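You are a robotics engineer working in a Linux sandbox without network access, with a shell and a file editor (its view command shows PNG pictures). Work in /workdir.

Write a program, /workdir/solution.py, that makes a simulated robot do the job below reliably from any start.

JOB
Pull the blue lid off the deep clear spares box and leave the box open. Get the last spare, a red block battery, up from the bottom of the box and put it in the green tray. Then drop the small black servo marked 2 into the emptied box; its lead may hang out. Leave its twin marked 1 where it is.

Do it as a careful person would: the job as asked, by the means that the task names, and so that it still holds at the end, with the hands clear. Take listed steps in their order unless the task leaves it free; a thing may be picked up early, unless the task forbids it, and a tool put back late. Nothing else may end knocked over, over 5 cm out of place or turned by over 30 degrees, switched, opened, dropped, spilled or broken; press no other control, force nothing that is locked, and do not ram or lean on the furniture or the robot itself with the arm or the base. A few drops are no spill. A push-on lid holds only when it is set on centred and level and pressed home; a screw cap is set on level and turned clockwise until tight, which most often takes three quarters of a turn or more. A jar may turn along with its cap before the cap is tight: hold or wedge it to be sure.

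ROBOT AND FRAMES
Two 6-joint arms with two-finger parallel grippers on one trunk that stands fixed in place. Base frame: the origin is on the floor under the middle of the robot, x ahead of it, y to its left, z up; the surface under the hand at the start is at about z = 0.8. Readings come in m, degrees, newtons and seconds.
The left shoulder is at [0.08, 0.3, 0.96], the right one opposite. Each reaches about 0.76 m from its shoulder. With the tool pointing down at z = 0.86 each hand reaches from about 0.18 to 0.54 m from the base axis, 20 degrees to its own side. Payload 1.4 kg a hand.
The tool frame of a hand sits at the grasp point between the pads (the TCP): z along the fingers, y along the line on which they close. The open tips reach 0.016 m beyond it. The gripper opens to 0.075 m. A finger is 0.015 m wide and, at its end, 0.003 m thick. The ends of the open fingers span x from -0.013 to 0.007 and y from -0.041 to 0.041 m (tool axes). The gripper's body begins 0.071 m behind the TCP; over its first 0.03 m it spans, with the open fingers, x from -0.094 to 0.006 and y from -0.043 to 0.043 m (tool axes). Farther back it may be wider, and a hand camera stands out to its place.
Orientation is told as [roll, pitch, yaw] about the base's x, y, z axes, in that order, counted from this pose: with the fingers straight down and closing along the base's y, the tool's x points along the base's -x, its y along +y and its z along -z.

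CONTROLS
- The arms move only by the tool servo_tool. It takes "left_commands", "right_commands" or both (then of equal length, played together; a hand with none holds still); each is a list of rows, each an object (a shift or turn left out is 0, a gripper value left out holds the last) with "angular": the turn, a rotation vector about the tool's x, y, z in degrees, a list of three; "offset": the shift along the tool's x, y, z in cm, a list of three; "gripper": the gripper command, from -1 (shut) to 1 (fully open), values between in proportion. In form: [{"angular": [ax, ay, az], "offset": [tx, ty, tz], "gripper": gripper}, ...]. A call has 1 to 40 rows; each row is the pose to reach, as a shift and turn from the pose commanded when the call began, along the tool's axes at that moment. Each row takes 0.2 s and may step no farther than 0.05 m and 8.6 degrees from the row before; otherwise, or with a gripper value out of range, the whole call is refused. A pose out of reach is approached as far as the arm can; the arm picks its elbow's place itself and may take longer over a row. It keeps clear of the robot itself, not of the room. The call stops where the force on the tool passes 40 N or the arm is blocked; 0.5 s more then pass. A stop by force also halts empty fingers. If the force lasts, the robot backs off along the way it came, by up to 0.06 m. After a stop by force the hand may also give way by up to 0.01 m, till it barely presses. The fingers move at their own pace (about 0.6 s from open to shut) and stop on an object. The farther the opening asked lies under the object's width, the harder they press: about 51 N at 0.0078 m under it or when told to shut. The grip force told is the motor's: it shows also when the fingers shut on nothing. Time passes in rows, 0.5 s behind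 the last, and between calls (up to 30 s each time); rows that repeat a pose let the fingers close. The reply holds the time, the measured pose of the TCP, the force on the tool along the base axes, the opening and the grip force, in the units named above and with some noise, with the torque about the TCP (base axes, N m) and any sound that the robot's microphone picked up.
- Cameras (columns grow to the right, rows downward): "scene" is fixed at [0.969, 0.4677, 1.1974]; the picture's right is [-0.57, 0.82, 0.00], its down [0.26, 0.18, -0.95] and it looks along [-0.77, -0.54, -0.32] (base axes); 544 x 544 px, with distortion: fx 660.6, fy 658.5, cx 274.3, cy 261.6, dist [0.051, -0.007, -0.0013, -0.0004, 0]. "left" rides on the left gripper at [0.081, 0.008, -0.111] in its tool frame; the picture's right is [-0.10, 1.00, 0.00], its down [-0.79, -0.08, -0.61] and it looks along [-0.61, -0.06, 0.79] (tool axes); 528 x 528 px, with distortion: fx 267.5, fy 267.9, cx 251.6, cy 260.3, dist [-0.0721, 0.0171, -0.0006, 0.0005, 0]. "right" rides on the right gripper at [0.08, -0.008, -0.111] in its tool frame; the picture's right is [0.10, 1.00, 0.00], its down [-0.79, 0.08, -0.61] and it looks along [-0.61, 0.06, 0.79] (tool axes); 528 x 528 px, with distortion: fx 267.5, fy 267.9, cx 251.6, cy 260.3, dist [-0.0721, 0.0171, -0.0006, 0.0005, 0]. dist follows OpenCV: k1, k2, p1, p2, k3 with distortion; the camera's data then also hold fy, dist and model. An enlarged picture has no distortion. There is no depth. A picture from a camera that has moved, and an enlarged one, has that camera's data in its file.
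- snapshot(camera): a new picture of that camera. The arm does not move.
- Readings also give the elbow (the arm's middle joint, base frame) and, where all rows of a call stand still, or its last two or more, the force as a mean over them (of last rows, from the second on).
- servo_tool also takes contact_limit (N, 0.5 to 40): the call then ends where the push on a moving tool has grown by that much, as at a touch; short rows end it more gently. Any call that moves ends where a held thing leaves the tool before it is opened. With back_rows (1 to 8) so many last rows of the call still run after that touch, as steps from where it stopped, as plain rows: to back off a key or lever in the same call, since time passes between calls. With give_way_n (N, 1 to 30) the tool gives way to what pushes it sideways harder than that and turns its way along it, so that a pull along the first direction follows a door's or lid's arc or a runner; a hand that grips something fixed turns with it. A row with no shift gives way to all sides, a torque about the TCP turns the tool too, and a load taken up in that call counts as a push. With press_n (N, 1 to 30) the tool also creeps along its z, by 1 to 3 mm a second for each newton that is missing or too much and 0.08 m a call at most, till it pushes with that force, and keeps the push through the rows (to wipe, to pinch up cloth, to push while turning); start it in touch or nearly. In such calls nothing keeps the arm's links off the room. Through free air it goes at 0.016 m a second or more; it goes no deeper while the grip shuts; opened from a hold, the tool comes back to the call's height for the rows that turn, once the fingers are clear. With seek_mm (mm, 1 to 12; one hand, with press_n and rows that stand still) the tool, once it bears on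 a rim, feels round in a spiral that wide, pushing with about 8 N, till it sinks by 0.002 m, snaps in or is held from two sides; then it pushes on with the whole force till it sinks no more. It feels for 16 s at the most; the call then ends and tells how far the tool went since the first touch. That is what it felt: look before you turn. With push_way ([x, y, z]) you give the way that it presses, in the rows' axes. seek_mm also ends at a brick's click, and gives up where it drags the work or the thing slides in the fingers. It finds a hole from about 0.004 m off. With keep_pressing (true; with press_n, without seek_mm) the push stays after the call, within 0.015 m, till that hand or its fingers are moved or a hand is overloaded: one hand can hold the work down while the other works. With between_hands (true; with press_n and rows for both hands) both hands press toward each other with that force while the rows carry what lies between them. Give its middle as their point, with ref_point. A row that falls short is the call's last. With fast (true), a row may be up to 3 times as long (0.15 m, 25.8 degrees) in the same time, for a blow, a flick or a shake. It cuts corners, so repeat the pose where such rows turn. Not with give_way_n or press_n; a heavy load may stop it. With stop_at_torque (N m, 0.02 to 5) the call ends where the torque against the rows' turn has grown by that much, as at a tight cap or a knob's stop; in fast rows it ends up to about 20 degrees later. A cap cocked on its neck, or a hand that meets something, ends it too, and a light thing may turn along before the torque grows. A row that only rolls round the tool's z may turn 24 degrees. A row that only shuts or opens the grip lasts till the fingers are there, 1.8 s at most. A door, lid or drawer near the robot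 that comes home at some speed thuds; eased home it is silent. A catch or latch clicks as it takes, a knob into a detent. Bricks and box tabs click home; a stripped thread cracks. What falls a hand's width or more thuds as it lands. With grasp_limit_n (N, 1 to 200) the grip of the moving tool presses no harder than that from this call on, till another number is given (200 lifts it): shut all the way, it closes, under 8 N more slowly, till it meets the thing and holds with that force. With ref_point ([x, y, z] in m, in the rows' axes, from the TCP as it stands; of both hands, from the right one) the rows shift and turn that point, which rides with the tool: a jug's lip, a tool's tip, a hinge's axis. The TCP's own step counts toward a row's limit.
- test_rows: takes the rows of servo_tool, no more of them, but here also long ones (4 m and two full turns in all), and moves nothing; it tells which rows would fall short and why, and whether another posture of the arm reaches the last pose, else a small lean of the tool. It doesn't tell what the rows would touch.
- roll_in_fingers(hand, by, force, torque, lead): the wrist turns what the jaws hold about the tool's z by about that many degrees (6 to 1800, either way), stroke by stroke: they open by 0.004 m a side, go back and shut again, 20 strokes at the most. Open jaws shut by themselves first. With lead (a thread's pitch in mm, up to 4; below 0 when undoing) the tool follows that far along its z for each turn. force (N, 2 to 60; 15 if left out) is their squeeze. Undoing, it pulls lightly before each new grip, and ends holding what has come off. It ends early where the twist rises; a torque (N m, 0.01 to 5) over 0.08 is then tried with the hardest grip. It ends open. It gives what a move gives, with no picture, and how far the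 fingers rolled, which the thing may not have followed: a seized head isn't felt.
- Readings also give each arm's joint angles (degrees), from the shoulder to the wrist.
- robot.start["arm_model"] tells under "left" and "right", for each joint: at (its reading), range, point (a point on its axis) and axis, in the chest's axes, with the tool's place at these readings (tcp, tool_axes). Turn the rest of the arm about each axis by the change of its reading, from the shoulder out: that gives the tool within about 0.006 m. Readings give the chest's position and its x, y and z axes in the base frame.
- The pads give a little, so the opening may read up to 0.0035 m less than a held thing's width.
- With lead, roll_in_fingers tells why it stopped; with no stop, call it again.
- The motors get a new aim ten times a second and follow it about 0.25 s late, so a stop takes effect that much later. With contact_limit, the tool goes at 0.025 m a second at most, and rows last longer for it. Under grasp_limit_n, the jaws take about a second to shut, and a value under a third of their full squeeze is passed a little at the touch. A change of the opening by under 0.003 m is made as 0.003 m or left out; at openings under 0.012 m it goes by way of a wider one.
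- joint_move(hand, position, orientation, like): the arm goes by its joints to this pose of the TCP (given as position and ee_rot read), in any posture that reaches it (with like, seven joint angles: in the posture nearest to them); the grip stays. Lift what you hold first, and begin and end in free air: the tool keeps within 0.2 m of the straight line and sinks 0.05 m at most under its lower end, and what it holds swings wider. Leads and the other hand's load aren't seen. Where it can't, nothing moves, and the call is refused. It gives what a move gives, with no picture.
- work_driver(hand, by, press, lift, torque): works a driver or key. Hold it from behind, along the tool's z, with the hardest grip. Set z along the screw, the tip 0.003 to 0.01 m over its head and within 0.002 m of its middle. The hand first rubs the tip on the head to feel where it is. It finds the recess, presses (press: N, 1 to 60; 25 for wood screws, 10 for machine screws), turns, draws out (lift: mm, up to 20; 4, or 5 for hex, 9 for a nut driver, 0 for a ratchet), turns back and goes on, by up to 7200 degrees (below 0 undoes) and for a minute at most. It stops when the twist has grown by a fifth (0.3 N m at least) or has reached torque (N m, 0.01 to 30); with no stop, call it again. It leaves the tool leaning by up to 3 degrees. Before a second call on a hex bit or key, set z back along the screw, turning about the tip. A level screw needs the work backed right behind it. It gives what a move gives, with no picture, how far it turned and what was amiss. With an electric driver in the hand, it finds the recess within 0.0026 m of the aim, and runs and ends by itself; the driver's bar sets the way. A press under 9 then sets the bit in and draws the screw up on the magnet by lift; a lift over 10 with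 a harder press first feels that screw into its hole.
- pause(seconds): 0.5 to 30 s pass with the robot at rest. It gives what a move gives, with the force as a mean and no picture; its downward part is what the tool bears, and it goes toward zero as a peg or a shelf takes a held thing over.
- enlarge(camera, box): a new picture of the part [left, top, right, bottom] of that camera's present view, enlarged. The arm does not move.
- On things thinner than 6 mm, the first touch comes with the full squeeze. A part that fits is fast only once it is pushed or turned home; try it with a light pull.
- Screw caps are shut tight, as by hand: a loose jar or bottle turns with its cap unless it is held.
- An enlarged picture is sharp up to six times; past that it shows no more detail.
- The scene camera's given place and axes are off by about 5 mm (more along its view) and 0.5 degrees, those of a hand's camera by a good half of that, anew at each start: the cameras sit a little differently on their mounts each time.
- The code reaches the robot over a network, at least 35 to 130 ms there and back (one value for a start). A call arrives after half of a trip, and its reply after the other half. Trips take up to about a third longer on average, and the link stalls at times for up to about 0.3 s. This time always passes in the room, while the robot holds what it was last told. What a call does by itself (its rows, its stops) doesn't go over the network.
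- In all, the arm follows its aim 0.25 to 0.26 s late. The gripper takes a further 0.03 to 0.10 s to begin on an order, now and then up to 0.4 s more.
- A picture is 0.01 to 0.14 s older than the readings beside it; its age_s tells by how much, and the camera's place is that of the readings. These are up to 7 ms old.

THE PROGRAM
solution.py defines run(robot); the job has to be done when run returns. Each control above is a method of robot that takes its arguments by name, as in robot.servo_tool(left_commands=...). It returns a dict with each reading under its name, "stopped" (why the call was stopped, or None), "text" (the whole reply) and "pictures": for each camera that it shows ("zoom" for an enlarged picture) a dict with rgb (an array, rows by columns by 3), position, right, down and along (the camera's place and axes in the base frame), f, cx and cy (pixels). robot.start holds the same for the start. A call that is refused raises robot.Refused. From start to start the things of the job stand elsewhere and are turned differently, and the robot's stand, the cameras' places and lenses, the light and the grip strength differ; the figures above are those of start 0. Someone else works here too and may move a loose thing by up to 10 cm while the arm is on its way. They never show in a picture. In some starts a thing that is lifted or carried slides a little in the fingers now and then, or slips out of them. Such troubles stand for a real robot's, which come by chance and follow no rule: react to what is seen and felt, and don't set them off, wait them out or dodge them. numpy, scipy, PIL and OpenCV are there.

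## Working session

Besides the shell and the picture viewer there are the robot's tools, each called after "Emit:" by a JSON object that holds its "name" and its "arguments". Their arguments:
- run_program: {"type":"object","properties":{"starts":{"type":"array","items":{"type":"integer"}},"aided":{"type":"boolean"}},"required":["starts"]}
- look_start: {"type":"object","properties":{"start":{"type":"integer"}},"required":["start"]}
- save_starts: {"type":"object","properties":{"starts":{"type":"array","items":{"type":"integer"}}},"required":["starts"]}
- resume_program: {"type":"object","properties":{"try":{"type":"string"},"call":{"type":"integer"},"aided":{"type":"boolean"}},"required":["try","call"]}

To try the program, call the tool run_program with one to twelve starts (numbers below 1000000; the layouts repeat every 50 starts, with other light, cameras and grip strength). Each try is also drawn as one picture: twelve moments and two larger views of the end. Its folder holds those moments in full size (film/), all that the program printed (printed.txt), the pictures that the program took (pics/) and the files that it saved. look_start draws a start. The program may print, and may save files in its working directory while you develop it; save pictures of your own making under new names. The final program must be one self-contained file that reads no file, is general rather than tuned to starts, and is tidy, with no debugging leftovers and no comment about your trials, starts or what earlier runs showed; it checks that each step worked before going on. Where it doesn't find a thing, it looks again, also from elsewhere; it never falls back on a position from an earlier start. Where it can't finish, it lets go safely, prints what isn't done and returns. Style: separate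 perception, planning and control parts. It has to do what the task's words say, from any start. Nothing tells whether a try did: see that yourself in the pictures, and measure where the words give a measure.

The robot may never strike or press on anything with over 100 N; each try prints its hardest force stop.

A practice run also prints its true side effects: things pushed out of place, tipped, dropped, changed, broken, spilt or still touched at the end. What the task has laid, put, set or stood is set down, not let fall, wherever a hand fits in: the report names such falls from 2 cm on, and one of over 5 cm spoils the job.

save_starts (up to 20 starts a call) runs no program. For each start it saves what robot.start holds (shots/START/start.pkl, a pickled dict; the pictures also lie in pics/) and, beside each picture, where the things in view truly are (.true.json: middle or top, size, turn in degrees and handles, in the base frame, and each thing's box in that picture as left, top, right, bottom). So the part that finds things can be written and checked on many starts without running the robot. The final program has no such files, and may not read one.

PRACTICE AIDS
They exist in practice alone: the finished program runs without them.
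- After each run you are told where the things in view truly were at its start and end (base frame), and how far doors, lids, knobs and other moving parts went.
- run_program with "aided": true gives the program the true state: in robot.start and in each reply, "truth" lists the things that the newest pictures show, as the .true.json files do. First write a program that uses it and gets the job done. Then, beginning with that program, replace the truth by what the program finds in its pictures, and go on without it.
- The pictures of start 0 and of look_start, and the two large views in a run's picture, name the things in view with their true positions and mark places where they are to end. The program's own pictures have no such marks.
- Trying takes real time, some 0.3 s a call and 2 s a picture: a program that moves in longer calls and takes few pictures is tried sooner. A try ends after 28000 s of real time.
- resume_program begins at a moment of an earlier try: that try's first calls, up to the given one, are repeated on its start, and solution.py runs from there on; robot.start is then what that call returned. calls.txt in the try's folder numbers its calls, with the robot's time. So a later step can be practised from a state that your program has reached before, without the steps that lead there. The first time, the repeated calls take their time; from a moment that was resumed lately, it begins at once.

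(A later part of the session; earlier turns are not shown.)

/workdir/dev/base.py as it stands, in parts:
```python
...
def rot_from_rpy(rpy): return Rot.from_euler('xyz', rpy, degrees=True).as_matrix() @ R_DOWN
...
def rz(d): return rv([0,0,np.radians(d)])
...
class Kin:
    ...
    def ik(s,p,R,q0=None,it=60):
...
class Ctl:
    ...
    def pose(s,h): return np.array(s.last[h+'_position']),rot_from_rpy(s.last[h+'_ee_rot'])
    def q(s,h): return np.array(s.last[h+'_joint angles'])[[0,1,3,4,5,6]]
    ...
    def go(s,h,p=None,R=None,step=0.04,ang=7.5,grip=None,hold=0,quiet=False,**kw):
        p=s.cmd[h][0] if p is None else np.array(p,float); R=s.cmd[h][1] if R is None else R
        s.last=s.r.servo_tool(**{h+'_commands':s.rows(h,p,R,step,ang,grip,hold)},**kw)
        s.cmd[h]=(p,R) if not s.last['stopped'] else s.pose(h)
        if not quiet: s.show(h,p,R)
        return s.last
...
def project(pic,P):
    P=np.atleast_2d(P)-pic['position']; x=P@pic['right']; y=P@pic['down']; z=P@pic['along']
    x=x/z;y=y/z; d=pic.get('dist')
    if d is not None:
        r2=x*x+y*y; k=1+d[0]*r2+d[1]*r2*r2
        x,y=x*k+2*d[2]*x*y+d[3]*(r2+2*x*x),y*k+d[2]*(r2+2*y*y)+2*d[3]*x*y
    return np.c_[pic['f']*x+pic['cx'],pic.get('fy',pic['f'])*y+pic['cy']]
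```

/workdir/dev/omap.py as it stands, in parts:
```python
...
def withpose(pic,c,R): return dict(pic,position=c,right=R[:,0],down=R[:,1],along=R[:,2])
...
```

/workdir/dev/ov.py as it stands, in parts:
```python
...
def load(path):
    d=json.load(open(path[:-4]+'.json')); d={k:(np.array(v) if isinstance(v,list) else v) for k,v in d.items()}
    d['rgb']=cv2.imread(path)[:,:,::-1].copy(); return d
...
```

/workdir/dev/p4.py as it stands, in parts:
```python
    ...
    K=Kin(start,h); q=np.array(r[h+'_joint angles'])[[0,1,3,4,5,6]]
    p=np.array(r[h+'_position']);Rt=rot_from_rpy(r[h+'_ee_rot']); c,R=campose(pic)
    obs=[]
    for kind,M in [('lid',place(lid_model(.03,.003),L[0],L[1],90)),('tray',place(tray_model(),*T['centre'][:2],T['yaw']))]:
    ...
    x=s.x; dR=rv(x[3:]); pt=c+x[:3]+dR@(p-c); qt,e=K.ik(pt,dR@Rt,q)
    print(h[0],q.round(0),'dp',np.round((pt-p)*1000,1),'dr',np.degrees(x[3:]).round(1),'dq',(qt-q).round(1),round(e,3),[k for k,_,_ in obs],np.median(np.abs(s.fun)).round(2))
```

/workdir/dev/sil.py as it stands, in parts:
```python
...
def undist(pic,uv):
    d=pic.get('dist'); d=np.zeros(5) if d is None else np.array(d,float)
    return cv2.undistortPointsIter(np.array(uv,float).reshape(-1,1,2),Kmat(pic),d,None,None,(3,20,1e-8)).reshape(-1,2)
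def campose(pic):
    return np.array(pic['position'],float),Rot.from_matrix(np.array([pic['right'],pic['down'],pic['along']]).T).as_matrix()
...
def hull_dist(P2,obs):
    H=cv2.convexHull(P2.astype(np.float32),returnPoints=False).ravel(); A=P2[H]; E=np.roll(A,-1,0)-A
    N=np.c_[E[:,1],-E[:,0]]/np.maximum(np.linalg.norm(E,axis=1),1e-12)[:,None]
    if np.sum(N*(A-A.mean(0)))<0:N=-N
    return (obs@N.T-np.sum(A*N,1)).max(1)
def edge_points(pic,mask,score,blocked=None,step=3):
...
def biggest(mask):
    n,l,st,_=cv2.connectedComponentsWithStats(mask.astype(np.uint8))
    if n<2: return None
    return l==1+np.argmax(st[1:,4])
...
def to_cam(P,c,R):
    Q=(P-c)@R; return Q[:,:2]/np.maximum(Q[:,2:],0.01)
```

View /workdir/tmp/m.png

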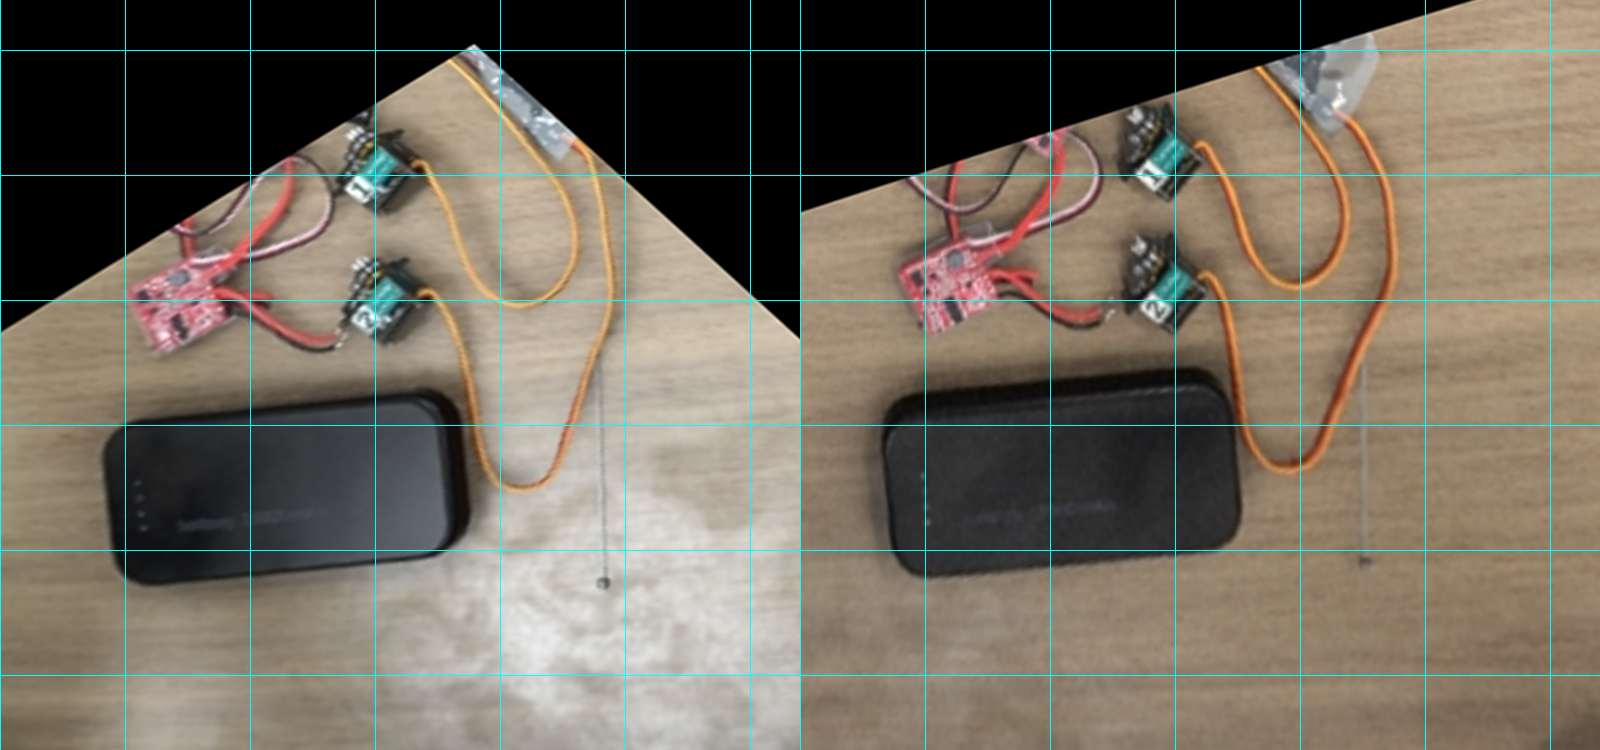

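```bash
cd /workdir; cat > dev/p5.py <<'EOF'
import sys; sys.path.insert(0,'/workdir/dev')
from omap import *
ims=[]
for h in ('left','right'):
    A=[]
    for s in range(50):
        d=pickle.load(open(f'shots/{s}/start.pkl','rb')); pic=d['pictures'][h]
        p=np.array(d[h+'_position']);R=rot_from_rpy(d[h+'_ee_rot']); c,Rc=campose(pic)
        A.append(np.r_[R.T@(c-p),R.T@Rc[:,2],R.T@Rc[:,0],pic['f'],pic['cx'],pic['cy'],pic['dist'][0],pic['rgb'].shape[0]])
        if s<5:
            Z,Y=np.meshgrid(0.03-np.arange(330)*0.0003,-0.06+np.arange(400)*0.0003,indexing='ij')
            P=p+np.c_[np.full(Y.size,0.006),Y.ravel(),Z.ravel()]@R.T
            U=project(pic,P).astype(np.float32)
            im=cv2.remap(pic['rgb'],U[:,0].reshape(Y.shape),U[:,1].reshape(Y.shape),cv2.INTER_CUBIC)[:,:,::-1]
            im=(255*(im/255.)**0.6).astype(np.uint8).copy()
            for y in(-.0375,.0375): cv2.line(im,(int((y+.06)/.0003),0),(int((y+.06)/.0003),330),(0,255,255),1)
            for z in(0,.016): cv2.line(im,(0,int((.03-z)/.0003)),(400,int((.03-z)/.0003)),(0,255,255),1)
            ims.append(im)
    A=np.array(A); print(h);print(A.min(0));print(A.mean(0));print(A.max(0))
cv2.imwrite('tmp/m.png',np.vstack([np.hstack(ims[:5]),np.hstack(ims[5:])]))
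EOF
python3 dev/p5.py
```

```text
left
[  0.0785   0.0063  -0.1118  -0.6109  -0.0613   0.7895  -0.0995   0.995   -0.0015 267.5    251.6    260.3     -0.0721 528.    ]
[  0.08     0.0076  -0.1114  -0.6091  -0.0597   0.7908  -0.0977   0.9952  -0.0001 267.5    251.6    260.3     -0.0721 528.    ]
[  0.0813   0.0094  -0.1105  -0.6069  -0.0582   0.7925  -0.0958   0.9954   0.0022 267.5    251.6    260.3     -0.0721 528.    ]
right
[  0.0793  -0.0087  -0.1124  -0.6113   0.0574   0.7891   0.0953   0.9951  -0.002  267.5    251.6    260.3     -0.0721 528.    ]
[  0.0802  -0.0078  -0.1121  -0.6092   0.0595   0.7908   0.0972   0.9953   0.     267.5    251.6    260.3     -0.0721 528.    ]
[  0.0812  -0.007   -0.1106  -0.6071   0.0616   0.7923   0.0993   0.9954   0.0022 267.5    251.6    260.3     -0.0721 528.    ]
```

View /workdir/tmp/m.png

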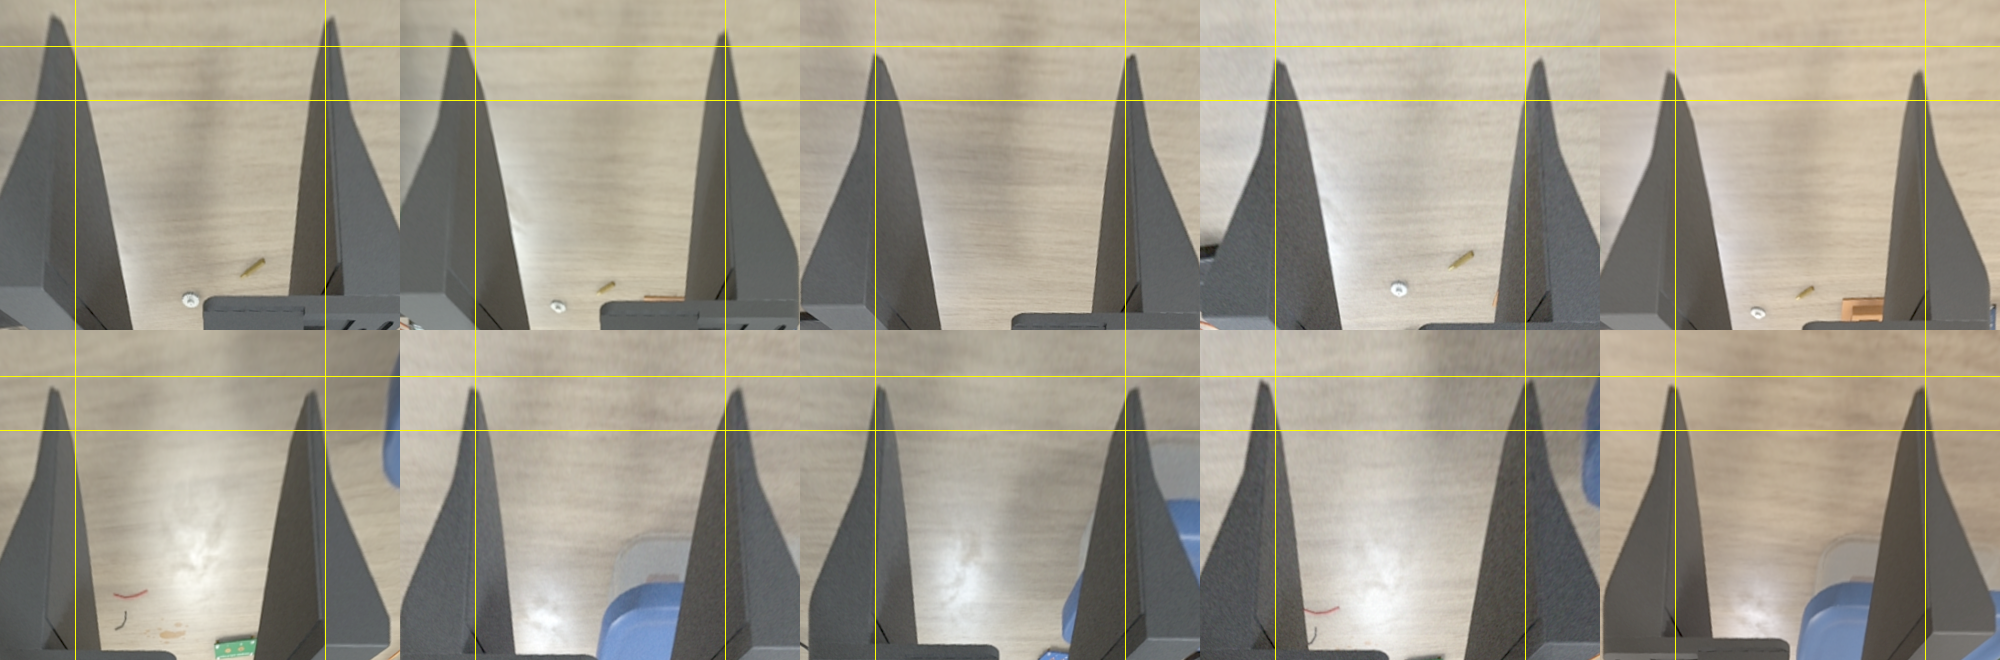

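```bash
cd /workdir; cat > dev/e4.py <<'EOF'
def run(robot):
    c=Ctl(robot); log=[]; sc=robot.start['pictures']['scene']
    P=np.array([0.40,0.08,0.90]); v=P+[0,0,0.06]-sc['position']; v/=np.linalg.norm(v)
    z=np.array([0,0,-1.0]); z-=v*(z@v); z/=np.linalg.norm(z)
    def z2(P,half):
        u,w=project(sc,np.array(P))[0]; l=int(np.clip(u-half,0,544-2*half)); t=int(np.clip(w-half,0,544-2*half))
        return robot.enlarge(camera='scene',box=[l,t,l+2*half,t+2*half])['pictures']['zoom']
    for name,R,g in [('side',np.c_[np.cross(-v,z),-v,z],-1),('back',np.c_[v,np.cross(z,v),z],1),('back',np.c_[v,np.cross(z,v),z],-1)]:
        print(c.kin['left'].ik(P,R))
        c.go('left',P,R,grip=g,hold=4)
        p,Rm=c.pose('left')
        log.append((name,p,Rm,z2(p+Rm@[-0.02,0,-0.11],150),z2(p+Rm@[-0.03,0,-0.035],62),robot.snapshot(camera='left')['pictures']['left']))
    pickle.dump(log,open('log.pkl','wb'))
EOF
cat dev/base.py dev/e4.py > solution.py
```

```text
(no output)
```

Emit:
{"name": "run_program", "arguments": {"starts": [0]}}

```text
start 0: the program ran to its end; ended at 10 s after 12 calls; force stops 0; side effects: none; picture: runs/008_start0/film.png
truly, at the start (base frame, m): spares box middle [0.38, -0.15, 0.83], turned -90.0 degrees; block battery middle [0.38, -0.18, 0.828], turned -90.0 degrees; passed parts tray top [0.386, 0.12, 0.803], turned 52.0 degrees; number two micro servo middle [0.635, 0.048, 0.806], turned -39.0 degrees; lid middle [0.38, -0.15, 0.859], turned -90.0 degrees; brass standoff middle [0.547, 0.333, 0.802], turned -50.0 degrees; wire offcut middle [0.55, -0.361, 0.801], turned -80.0 degrees; passed parts tray middle [0.386, 0.12, 0.811], turned 52.0 degrees; small nylon gear middle [0.58, 0.27, 0.804], turned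 -90.0 degrees; wire offcut middle [0.585, -0.381, 0.801], turned -30.0 degrees; splitter board middle [0.565, -0.175, 0.804], turned -102.0 degrees; splitter board middle [0.64, -0.25, 0.804], turned -82.0 degrees; power bank middle [0.561, 0.087, 0.807], turned -84.0 degrees; big speed controller middle [0.635, 0.129, 0.805], turned -63.0 degrees; motor wire middle [0.621, 0.089, 0.803]; capacitor wire middle [0.636, 0.106, 0.803]
truly, at the end (base frame, m): spares box middle [0.38, -0.15, 0.83], turned -90.0 degrees; block battery middle [0.38, -0.18, 0.828], turned -90.0 degrees; passed parts tray top [0.386, 0.12, 0.803], turned 52.0 degrees; number two micro servo middle [0.635, 0.048, 0.806], turned -39.0 degrees; passed parts tray middle [0.386, 0.12, 0.811], turned 52.0 degrees; lid middle [0.38, -0.15, 0.859], turned -90.0 degrees; power bank middle [0.561, 0.087, 0.807], turned -84.0 degrees; wire offcut middle [0.55, -0.361, 0.801], turned -80.0 degrees; cable tie middle [0.566, -0.035, 0.802], turned 91.0 degrees; wire offcut middle [0.585, -0.381, 0.801], turned -30.0 degrees; splitter board middle [0.565, -0.175, 0.804], turned -102.0 degrees; motor wire middle [0.621, 0.089, 0.803]; motor wire middle [0.627, 0.091, 0.804]; capacitor wire middle [0.636, 0.106, 0.803]; big speed controller middle [0.635, 0.129, 0.805], turned -63.0 degrees; servo lead middle [0.617, -0.013, 0.803]
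(array([ 41.8744,  35.937 ,  77.5933,  61.745 , 108.4459, -14.6204]), np.float64(5.225726692444546e-07))
t=3.0 left p=[0.4007 0.0783 0.9032] err [ 0.7 -1.7  3.2] [-0.7  0.   0.3] F=[-2.0, 2.6, -0.9] T=[-0.05, 0.06, 0.04] op=0.0 gf=34.5 q=[ 41.8  35.8  76.9  62.1 107.9 -14.3] stop=None
(array([ 34.5655,  27.8508,  86.9873,  58.0618, 107.6926,  67.7324]), np.float64(9.103961503904438e-06))
t=7.4 left p=[0.4001 0.0794 0.8969] err [ 0.1 -0.6 -3.1] [ 0.7  0.6 -0.4] F=[3.6, -3.8, 1.1] T=[0.06, -0.01, -0.06] op=0.0749 gf=0.0 q=[ 34.7  28.9  86.1  58.8 107.9  67.4] stop=None
(array([ 34.5655,  27.8508,  86.9873,  58.0618, 107.6926,  67.7324]), np.float64(9.103961503904438e-06))
t=9.9 left p=[0.4001 0.0796 0.8969] err [ 0.1 -0.4 -3.1] [ 0.7  0.6 -0.3] F=[2.8, -3.8, -0.1] T=[0.06, 0.0, -0.03] op=0.0 gf=36.6 q=[ 34.7  28.9  86.1  58.7 107.9  67.4] stop=None
```

```bash
cd /workdir; cat > dev/p6.py <<'EOF'
import sys; sys.path.insert(0,'/workdir/dev')
from omap import *
log=pickle.load(open('runs/008_start0/log.pkl','rb')); ims=[]
for k,res,n in ((3,0.0006,520),(4,0.00025,520)):
  row=[]
  for e in log:
    name,p,R=e[:3]; pic=e[k]
    z0=-0.27 if k==3 else -0.1; a0=(-0.18 if k==3 else -0.11) if name=='side' else -n*res/2
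    Z,A=np.meshgrid(z0+np.arange(n)*res,a0+np.arange(n)*res,indexing='ij')
    P=np.c_[A.ravel(),np.zeros(A.size),Z.ravel()] if name=='side' else np.c_[np.full(A.size,-0.0),A.ravel(),Z.ravel()]
    U=project(pic,p+P@R.T).astype(np.float32)
    im=cv2.remap(pic['rgb'],U[:,0].reshape(A.shape),U[:,1].reshape(A.shape),cv2.INTER_CUBIC)[:,:,::-1]
    im=(255*(im/255.)**0.55).astype(np.uint8).copy(); st=0.02 if k==3 else 0.01
    for g in np.arange(-0.3,0.2,st):
        col=(0,255,255) if abs(g)<1e-6 else (255,200,0)
        o=im.copy(); cv2.line(o,(int(round((g-a0)/res)),0),(int(round((g-a0)/res)),n),col,1); cv2.line(o,(0,int(round((g-z0)/res))),(n,int(round((g-z0)/res))),col,1); im=cv2.addWeighted(o,.4,im,.6,0)
    row.append(im)
  ims.append(np.hstack(row))
cv2.imwrite('tmp/m.png',np.vstack(ims))
EOF
python3 dev/p6.py
```

```text
(no output)
```

View /workdir/tmp/m.png

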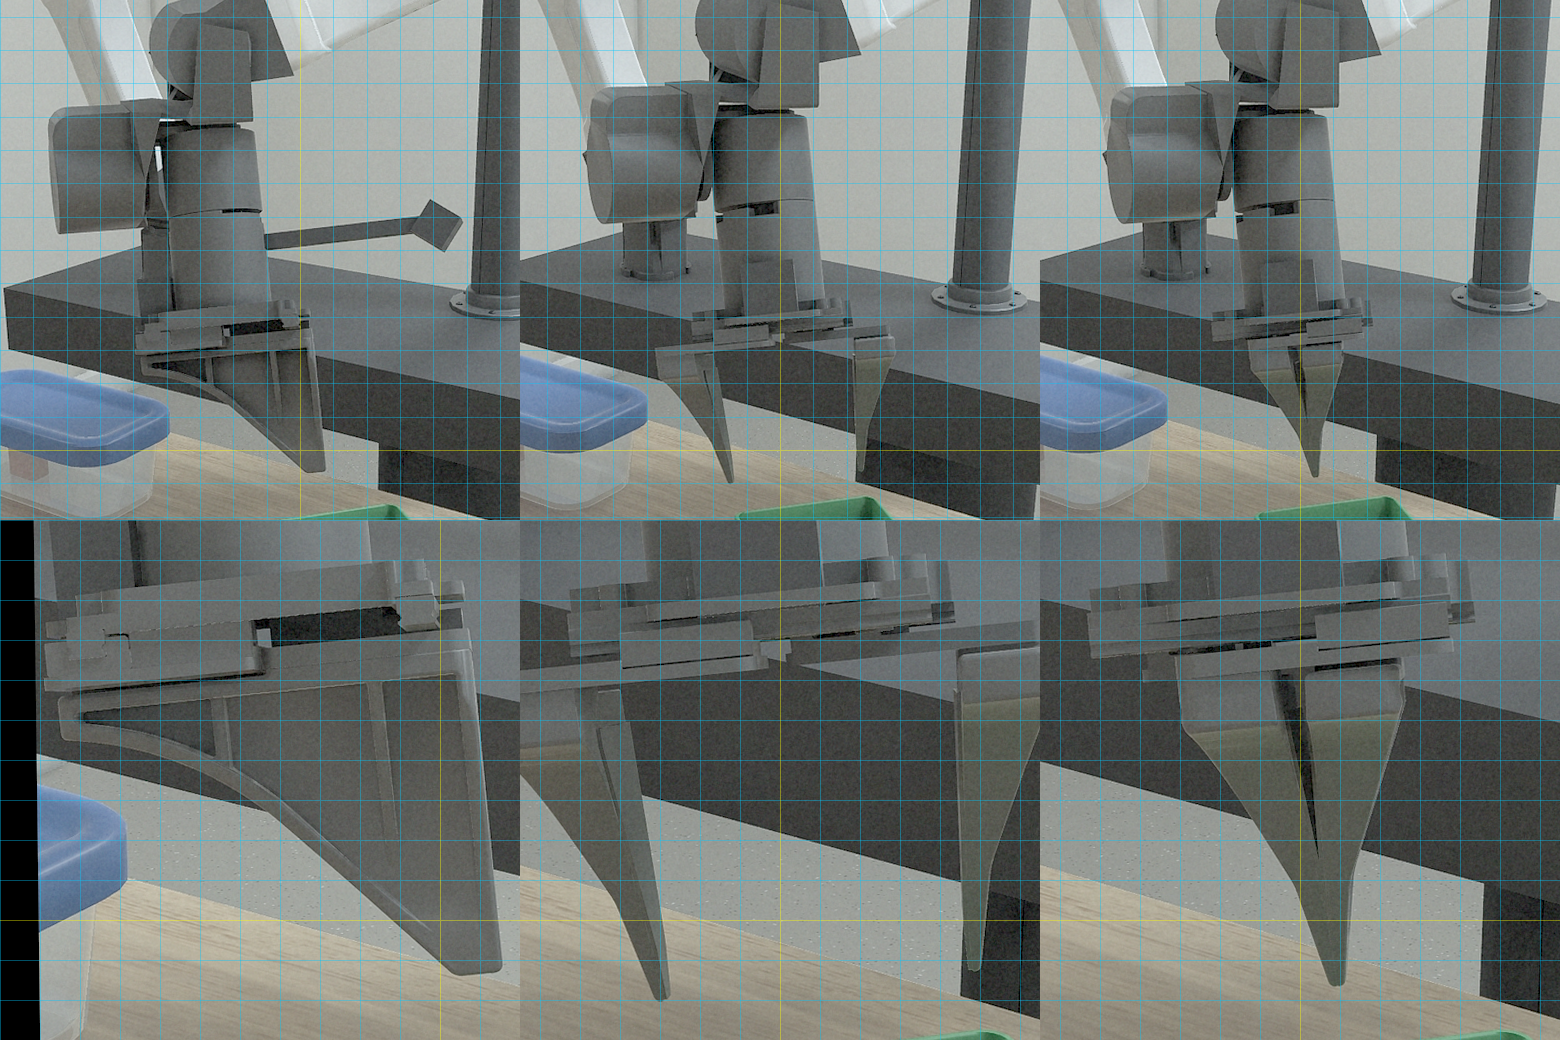

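```bash
cd /workdir; cat > dev/p7.py <<'EOF'
import sys; sys.path.insert(0,'/workdir/dev')
from omap import *
def mount_nom(h):
    s=1 if h=='left' else -1
    along=np.array([-0.6091,-0.0596*s,0.7908]); right=np.array([-0.0975*s,0.9952,0]); along/=np.linalg.norm(along); right-=along*(right@along); right/=np.linalg.norm(right)
    return np.array([0.080,0.0077*s,-0.1118]),np.c_[right,np.cross(along,right),along]
def tipmodel(g,s):
    th0,th1,x0,x1,zt,yi=g; z1=-0.012
    return np.array([[x,s*(yi+t),z] for z,th,xf in((zt,th0,x0),(z1,th1,x1)) for x in(0.006,xf) for t in(0,th)])
data=[]
for s in range(50):
    d=pickle.load(open(f'shots/{s}/start.pkl','rb'))
    for h in('left','right'):
        pic=d['pictures'][h]; c,R=mount_nom(h); pt=withpose(pic,c,R); V=pic['rgb'].max(2).astype(np.float32)
        obs=[]
        for sg in(-1,1):
            u=project(pt,[0.006,sg*0.039,0.012])[0].astype(int)
            win=np.zeros(V.shape,bool); win[u[1]-22:u[1]+45,u[0]-28:u[0]+28]=True
            w=V[win]; lo,hi=np.percentile(w,5),np.percentile(w,60)
            m=biggest((cv2.GaussianBlur(V,(0,0),0.7)<(lo+hi)/2)&win)
            top=np.argwhere(m)[:,0].min()
            P=edge_points(pic,m,-V,None,1); P=P[P[:,1]<top+20]
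            obs.append(undist(pic,P))
        data.append((s,h,obs))
def res1(g,t,h,obs):
    c,R=mount_nom(h); return np.concatenate([hull_dist(to_cam(tipmodel(g,sg),c+t,R),o)*267 for sg,o in zip((-1,1),obs)])
g=np.array([0.0025,0.007,-0.005,-0.031,0.016,0.0375]); T=np.zeros((100,3))
for it in range(4):
    err=[]
    for i,(s,h,obs) in enumerate(data):
        r=least_squares(lambda t:res1(g,t,h,obs),T[i],x_scale=.001,loss='soft_l1',f_scale=.5); T[i]=r.x; err.append(np.sqrt(np.mean(r.fun**2)))
    err=np.array(err); ok=err<np.median(err)*2; T0=T[ok].mean(0)
    print(it,g,'mean t',T0*1000,T[0::2][ok[0::2]].mean(0)*1000,T[1::2][ok[1::2]].mean(0)*1000,'sd',T[ok].std(0)*1000,np.median(err),ok.sum())
    r=least_squares(lambda x:np.concatenate([res1(np.r_[x[:4],0.016,0.0375],T[i]+x[4:],h,obs) for i,(s,h,obs) in enumerate(data) if ok[i]][::2]),np.r_[g[:4],0,0,0],x_scale=.001,loss='soft_l1',f_scale=.5); g[:4]=r.x[:4]; T+=r.x[4:]
for i in (0,1,4,5,26,27): print(data[i][:2],T[i]*1000,err[i])
EOF
python3 dev/p7.py
```

```text
0 [ 0.0025  0.007  -0.005  -0.031   0.016   0.0375] mean t [-0.8328  0.4579  1.6665] [-1.0522  0.5274  1.3683] [-0.6396  0.3967  1.9292] sd [2.6899 1.9831 3.1323] 0.2947623219524679 79
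1 [ 0.0027  0.0077 -0.0046 -0.0339  0.016   0.0375] mean t [-0.3638  0.456   1.5354] [-0.5845  0.5623  1.2421] [-0.1694  0.3624  1.7937] sd [2.7078 1.992  3.1363] 0.18575666962500215 79
2 [ 0.0028  0.0078 -0.0045 -0.036   0.016   0.0375] mean t [-0.3127  0.4558  1.5168] [-0.5335  0.5664  1.2235] [-0.1182  0.3583  1.7752] sd [2.709  1.9931 3.136 ] 0.1826746783133749 79
3 [ 0.0028  0.0078 -0.0045 -0.0364  0.016   0.0375] mean t [-0.3072  0.4558  1.5146] [-0.528   0.5669  1.2212] [-0.1127  0.3579  1.7731] sd [2.7091 1.9932 3.1358] 0.1821974257383105 79
(0, 'left') [-3.8441  2.4905 -0.0399] 0.17766364123195197
(0, 'right') [0.7274 4.3369 3.0379] 0.18006887165601523
(2, 'left') [ 2.5049  0.5312 -0.376 ] 0.15218249537094738
(2, 'right') [ 1.1786 -1.9094  0.3063] 0.15206987229284483
(13, 'left') [-2.5165  3.9771  5.3891] 0.15625572137548518
(13, 'right') [ 5.7702 -4.6083 -3.9755] 0.13005954137193237
```

```bash
cd /workdir; cat >> dev/sil.py <<'EOF'
def mount_nom(h):
    s=1 if h=='left' else -1
    along=np.array([-0.6091,-0.0596*s,0.7908]); right=np.array([-0.0975*s,0.9952,0]); along/=np.linalg.norm(along); right-=along*(right@along); right/=np.linalg.norm(right)
    return np.array([0.080,0.0077*s,-0.1118]),np.c_[right,np.cross(along,right),along]
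def withpose(pic,c,R): return dict(pic,position=c,right=R[:,0],down=R[:,1],along=R[:,2])
def tip_edges(side,half):
    P=[[0.006,0.0075,-0.012],[0.006,0.0028,0.015],[0.006,0,0.015],[-0.0045,0,0.015],[-0.0355,0,-0.012]]
    P=np.array(P); P[:,1]=side*(P[:,1]+half); return P
def calib_mount(pic,h,half=0.0375):
    c,R=mount_nom(h); V=cv2.GaussianBlur(np.log(pic['rgb'].max(2).astype(np.float32)+15),(0,0),0.7)
    gx=cv2.Sobel(V,cv2.CV_32F,1,0)/8; gy=cv2.Sobel(V,cv2.CV_32F,0,1)/8; t=np.zeros(3)
    for span,step in((20,1.0),(2,0.2),(0.6,0.1)):
        pt=withpose(pic,c+t,R); want=[];scores=[]
        for side in(-1,1):
            U=project(pt,tip_edges(side,half)); pts=[];nrm=[]
            for a,b in zip(U[:-1],U[1:]):
                L=np.linalg.norm(b-a); k=int(np.ceil(L/1.0)); n=np.array([b[1]-a[1],a[0]-b[0]])/L*(-side)
                pts.append(a+(b-a)*((np.arange(k)+.5)/k)[:,None]); nrm.append(np.tile(n*L/k,(k,1)))
            pts=np.vstack(pts);nrm=np.vstack(nrm); s=np.arange(-span,span+1e-6,step); D=np.stack(np.meshgrid(s,s),-1).reshape(-1,2)
            S=(pts[None]+D[:,None]).astype(np.float32)
            g=ndimage.map_coordinates(gx,[S[...,1],S[...,0]],order=1)*nrm[:,0]+ndimage.map_coordinates(gy,[S[...,1],S[...,0]],order=1)*nrm[:,1]
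            sc=np.tanh(g/0.3).mean(1); i=sc.argmax(); scores.append(sc[i]); want.append(U[2]+D[i])
        tips=np.array([tip_edges(s,half)[2] for s in(-1,1)])
        r=least_squares(lambda x:(project(withpose(pic,c+x,R),tips)-want).ravel(),t,x_scale=.001); t=r.x
    return t,min(scores),np.abs(r.fun).max()
EOF
cat > dev/p8.py <<'EOF'
import sys; sys.path.insert(0,'/workdir/dev')
from omap import *
A=[]
for s in range(50):
    d=pickle.load(open(f'shots/{s}/start.pkl','rb'))
    for h in('left','right'):
        t,sc,e=calib_mount(d['pictures'][h],h); A.append(np.r_[t*1000,sc,e])
        if s in(0,2,13) or sc<0.45 or e>0.7: print(s,h,A[-1])
A=np.array(A); print(A.mean(0),A.std(0))
start,log=pickle.load(open('runs/007_start0/log.pkl','rb'))
for h,r,pic in log:
    t,sc,e=calib_mount(pic,h); print(h,np.round(t*1000,1),round(sc,2),round(e,2))
EOF
python3 dev/p8.py
```

```text
0 left [-4.481   2.3383  1.1023  0.5514  0.3535]
0 right [0.055  4.2598 4.1385 0.5481 0.3014]
2 left [1.8339 0.3988 0.6681 0.5842 0.2511]
2 right [ 0.5147 -1.8238  1.3478  0.5449  0.0476]
10 right [-3.4582  0.6254  5.9089  0.4448  0.049 ]
11 left [-1.2066  2.02    2.5772  0.4236  0.4032]
12 left [1.8806 0.6043 3.3162 0.4421 0.1037]
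13 left [-3.1617  3.8293  6.5942  0.5617  0.098 ]
13 right [ 4.9345 -4.4821 -2.4454  0.5862  0.0496]
15 left [-5.089  -0.1551  2.2092  0.4223  0.1064]
19 left [-3.4758  0.4853  0.1675  0.4342  0.2541]
21 right [-0.8906  3.3656  0.3377  0.4433  0.0961]
26 left [0.4268 1.4449 2.4799 0.4187 0.6093]
32 left [-0.409  -0.8099  5.854   0.4264  0.6148]
40 left [-1.2243 -1.0148  5.0749  0.4488  0.6046]
43 left [-0.6852 -0.843   2.6553  0.3878  0.0046]
43 right [-3.1493  1.1265  2.4665  0.4386  0.6081]
47 left [-3.5945 -2.375   4.7253  0.434   0.0961]
49 left [-3.0889  0.0518  6.9613  0.4029  0.1008]
[-1.0021  0.5176  2.5502  0.5309  0.2215] [2.6273 1.8243 2.906  0.0575 0.1744]
right [-0.8  4.1  5.3] 0.3 0.25
right [0.1 4.3 4. ] 0.48 0.15
right [0.1 4.3 4.2] 0.6 0.35
right [-0.   4.3  4.2] 0.57 0.25
right [-0.   4.4  4.2] 0.53 0.0
right [-0.1  4.7  5.5] 0.61 0.61
right [-0.1  4.5  4.5] 0.59 0.21
left [-4.2  2.5  0.2] 0.43 0.2
left [-4.2  2.2  0.3] 0.46 0.56
left [-3.9  2.3  0.7] 0.33 0.51
left [-4.5  2.3  1.4] 0.54 0.25
left [-4.5  2.4  1.1] 0.62 0.21
left [-4.5  2.3  1.2] 0.62 0.25
left [-4.5  2.3  1.4] 0.54 0.56
left [-4.5  2.4  1.3] 0.61 0.31
```

```bash
cd /workdir; sed -i 's/P=\[\[0.006,0.0075,-0.012\],\[0.006,0.0028,0.015\],\[0.006,0,0.015\],\[-0.0045,0,0.015\],\[-0.0355,0,-0.012\]\]/P=[[0.007,0.0075,-0.014],[0.007,0.0028,0.013],[0.007,0,0.013],[-0.0035,0,0.013],[-0.0345,0,-0.014]]/' dev/sil.py
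python3 - <<'EOF'
s=open('/workdir/dev/p4.py').read()
s=s.replace("c,R=campose(pic)\n","cm,Rm=mount_nom(h); c=p+Rt@(cm+calib_mount(start['pictures'][h],h)[0]); R=Rt@Rm\n")
s=s.replace("print(h[0],q.round(0),'dp',np.round((pt-p)*1000,1),'dr',np.degrees(x[3:]).round(1)","A=rz(-q[0]*(1 if h=='right' else -1)); print(h[0],q.round(0),'dp',np.round(A@(pt-p)*1000,1),'dr',np.degrees(A@x[3:]).round(1)")
open('/workdir/dev/p4.py','w').write(s)
EOF
python3 dev/p4.py runs/007_start0 runs/007_start2 runs/007_start13
```

```text
runs/007_start0
r [ 26.  -3. 103.  61.  92.   6.] dp [-3.3  4.6  2. ] dr [ 0.6 -2.2 -5.3] dq [ 0.9 -2.7  2.4 -1.6  1.5  6.1] 0.0 ['lid', 'tray'] 0.18
r [ 25.  14.  87.  70.  86. -25.] dp [-4.6  4.3  2.7] dr [-0.3 -1.3 -5.5] dq [ 0.7 -2.2  2.2 -1.6  1.4  6.1] 0.0 ['lid', 'tray', 'pb'] 0.13
r [ 32.  23.  77.  79.  90. -58.] dp [-4.6  1.6  1.3] dr [-0.7 -1.2 -5.9] dq [ 0.2 -1.4  1.7 -1.5  0.8  6. ] 0.0 ['lid', 'tray'] 0.1
r [17. 20. 82. 78. 90. 77.] dp [ 1.9 -0.7  1.3] dr [-1.  -2.3 -5.4] dq [ 0.3 -2.6  3.  -2.7  1.   5.7] 0.0 ['lid'] 0.07
r [ 2. 18. 96. 68. 71. 81.] dp [ 4.1 -4.   0.3] dr [-0.7  0.5 -5.1] dq [-0.6 -1.   1.  -1.1  0.5  4.8] 0.0 ['lid'] 0.06
r [38. 30. 74. 51. 89. -2.] dp [-4.6  4.9  2. ] dr [ 1.2 -1.5 -5.7] dq [ 0.6 -2.6  3.9 -2.8  1.7  6.1] 0.0 ['tray', 'pb'] 0.21
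r [41. 23. 96. 28. 96.  9.] dp [-4.5  4.2  2. ] dr [ 2.1 -2.  -5.2] dq [ 0.5 -2.2  3.2 -2.3  1.4  5.8] 0.0 ['tray', 'pb'] 0.18
l [ 26.  14.  89.  69.  85. -33.] dp [-5.9 10.4 -3.5] dr [2.6 5.1 0.5] dq [-0.4  3.6 -3.4  4.9  2.6 -0.3] 0.0 ['tray'] 0.11
l [25. 28. 73. 79. 90. 45.] dp [-1.6  8.3 -2.7] dr [ 2.5  5.7 -0.3] dq [-0.1  5.7 -7.6  7.5  2.5 -0.3] 0.0 ['tray'] 0.07
l [ 34.  26.  77.  78.  90. -66.] dp [-3.3 12.3 -2.1] dr [2.5 5.8 0.5] dq [-0.8  5.3 -6.3  6.8  2.6 -0.2] 0.0 ['tray', 'pb'] 0.27
l [55. 38. 53. 64. 92.  5.] dp [-12.4  16.9 -13. ] dr [2.6 6.5 0.9] dq [-1.1  4.6 -6.   7.8  2.4 -1.1] 0.0 ['lid'] 0.14
l [24. 49. 47. 65. 91.  4.] dp [ -6.2   9.6 -10.4] dr [1.1 6.2 0.6] dq [ -0.7   8.9 -14.9  12.    1.1  -0.4] 0.0 ['pb'] 0.18
l [24. 32. 80. 39. 92.  4.] dp [ 51.5  -3.3 -79.7] dr [ -1.7 -37.7 -31.5] dq [ -6.9   6.6  33.4 -73.7 -30.2 -23.4] 0.0 ['pb'] 0.78
l [ 21.  40.  64.  52.  82. -17.] dp [-12.3 -16.3   3.3] dr [11.8  5.6  4.9] dq [ 6.4  4.9 -9.8 11.3 14.8  6.3] 0.0 ['pb'] 0.38
l [ 28.  42.  60.  55. 101.  25.] dp [-1.6 11.4 -0.1] dr [-0.8  9.2  1.1] dq [ -1.6  15.6 -29.5  23.1  -0.8  -0.2] 0.0 ['pb'] 0.18
runs/007_start2
r [19. 17. 81. 63. 89. -0.] dp [-2.   2.5  4.4] dr [-0.1 -3.5  2.9] dq [ 0.3 -3.8  4.6 -4.2 -0.7 -2.4] 0.0 ['lid', 'tray'] 0.1
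r [30. 39. 60. 57. 86. -8.] dp [0.3 2.3 4.6] dr [-0.7 -3.   2.8] dq [ 0.3 -3.1  4.9 -4.5 -0.6 -2.5] 0.0 ['lid', 'tray', 'pb'] 0.13
r [33. 29. 87. 30. 91.  2.] dp [-0.2  2.9  5.4] dr [-1.1 -2.4  2.9] dq [ 0.4 -2.3  3.2 -3.5 -0.5 -2.7] 0.0 ['lid', 'tray', 'pb'] 0.17
l [ 33.  24.  74.  72.  86. -26.] dp [-4.  -1.2 -0.9] dr [ 1.4 -0.5  2.8] dq [ 0.6 -1.5  2.3 -1.5  1.9  3.2] 0.0 ['lid', 'tray'] 0.17
runs/007_start13
r [30. 12. 86. 63. 93. 10.] dp [-2.9  5.1  3.7] dr [-1.4 -2.3  0.8] dq [ 1.5 -2.8  2.9 -2.3  1.5  0. ] 0.0 ['lid', 'tray'] 0.14
r [ 28.  30.  64.  76.  87. -21.] dp [-1.2  6.6  4.1] dr [-1.9 -1.9  0.8] dq [ 1.7 -2.4  2.8 -2.4  2.2  0.6] 0.0 ['lid', 'tray'] 0.2
r [ 9. 30. 80. 71. 70. 88.] dp [-2.6  1.8  2.1] dr [-1.2 -2.3  1. ] dq [ 0.7 -2.2  2.4 -2.2  1.2 -0.3] 0.0 ['lid', 'tray'] 0.12
r [36. 48. 44. 63. 88. -3.] dp [-1.2  1.8  2.4] dr [-0.9 -1.9  0.7] dq [ 0.4 -3.5  6.1 -4.5  0.7 -0.6] 0.0 ['tray', 'pb'] 0.14
r [39. 35. 77. 34. 95.  7.] dp [-0.9  1.4  2.2] dr [-0.7 -1.7  0.9] dq [ 0.3 -1.8  3.  -3.   0.3 -0.9] 0.0 ['tray', 'pb'] 0.23
l [ 23.  28.  68.  75.  84. -36.] dp [-2.5  8.9 -3.8] dr [1.  3.8 2. ] dq [-0.8  3.6 -4.6  4.7  1.3  1. ] 0.0 ['lid', 'tray'] 0.19
l [47. 36. 56. 63. 89. -3.] dp [-7.8 12.4 -6.2] dr [1.5 4.3 1.9] dq [-0.9  3.3 -5.1  6.1  1.8  0.3] 0.0 ['lid'] 0.21
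l [17. 38. 68. 43. 88. -3.] dp [-3.2  5.7 -8.2] dr [0.5 3.8 2.3] dq [-0.3  3.4 -4.9  5.4  1.5  1.4] 0.0 ['tray', 'pb'] 0.16
l [ 14.  52.  42.  63.  79. -24.] dp [-5.9  3.8 -7.5] dr [1.  4.1 2.2] dq [ 0.   4.9 -8.3  7.2  1.8  1.7] 0.0 ['tray', 'pb'] 0.33
l [20. 50. 46. 60. 98. 18.] dp [-3.8 10.3 -4.3] dr [-1.   4.9  1.7] dq [ -1.4   8.8 -16.3  12.5  -0.7   0.7] 0.0 ['pb'] 0.18
```

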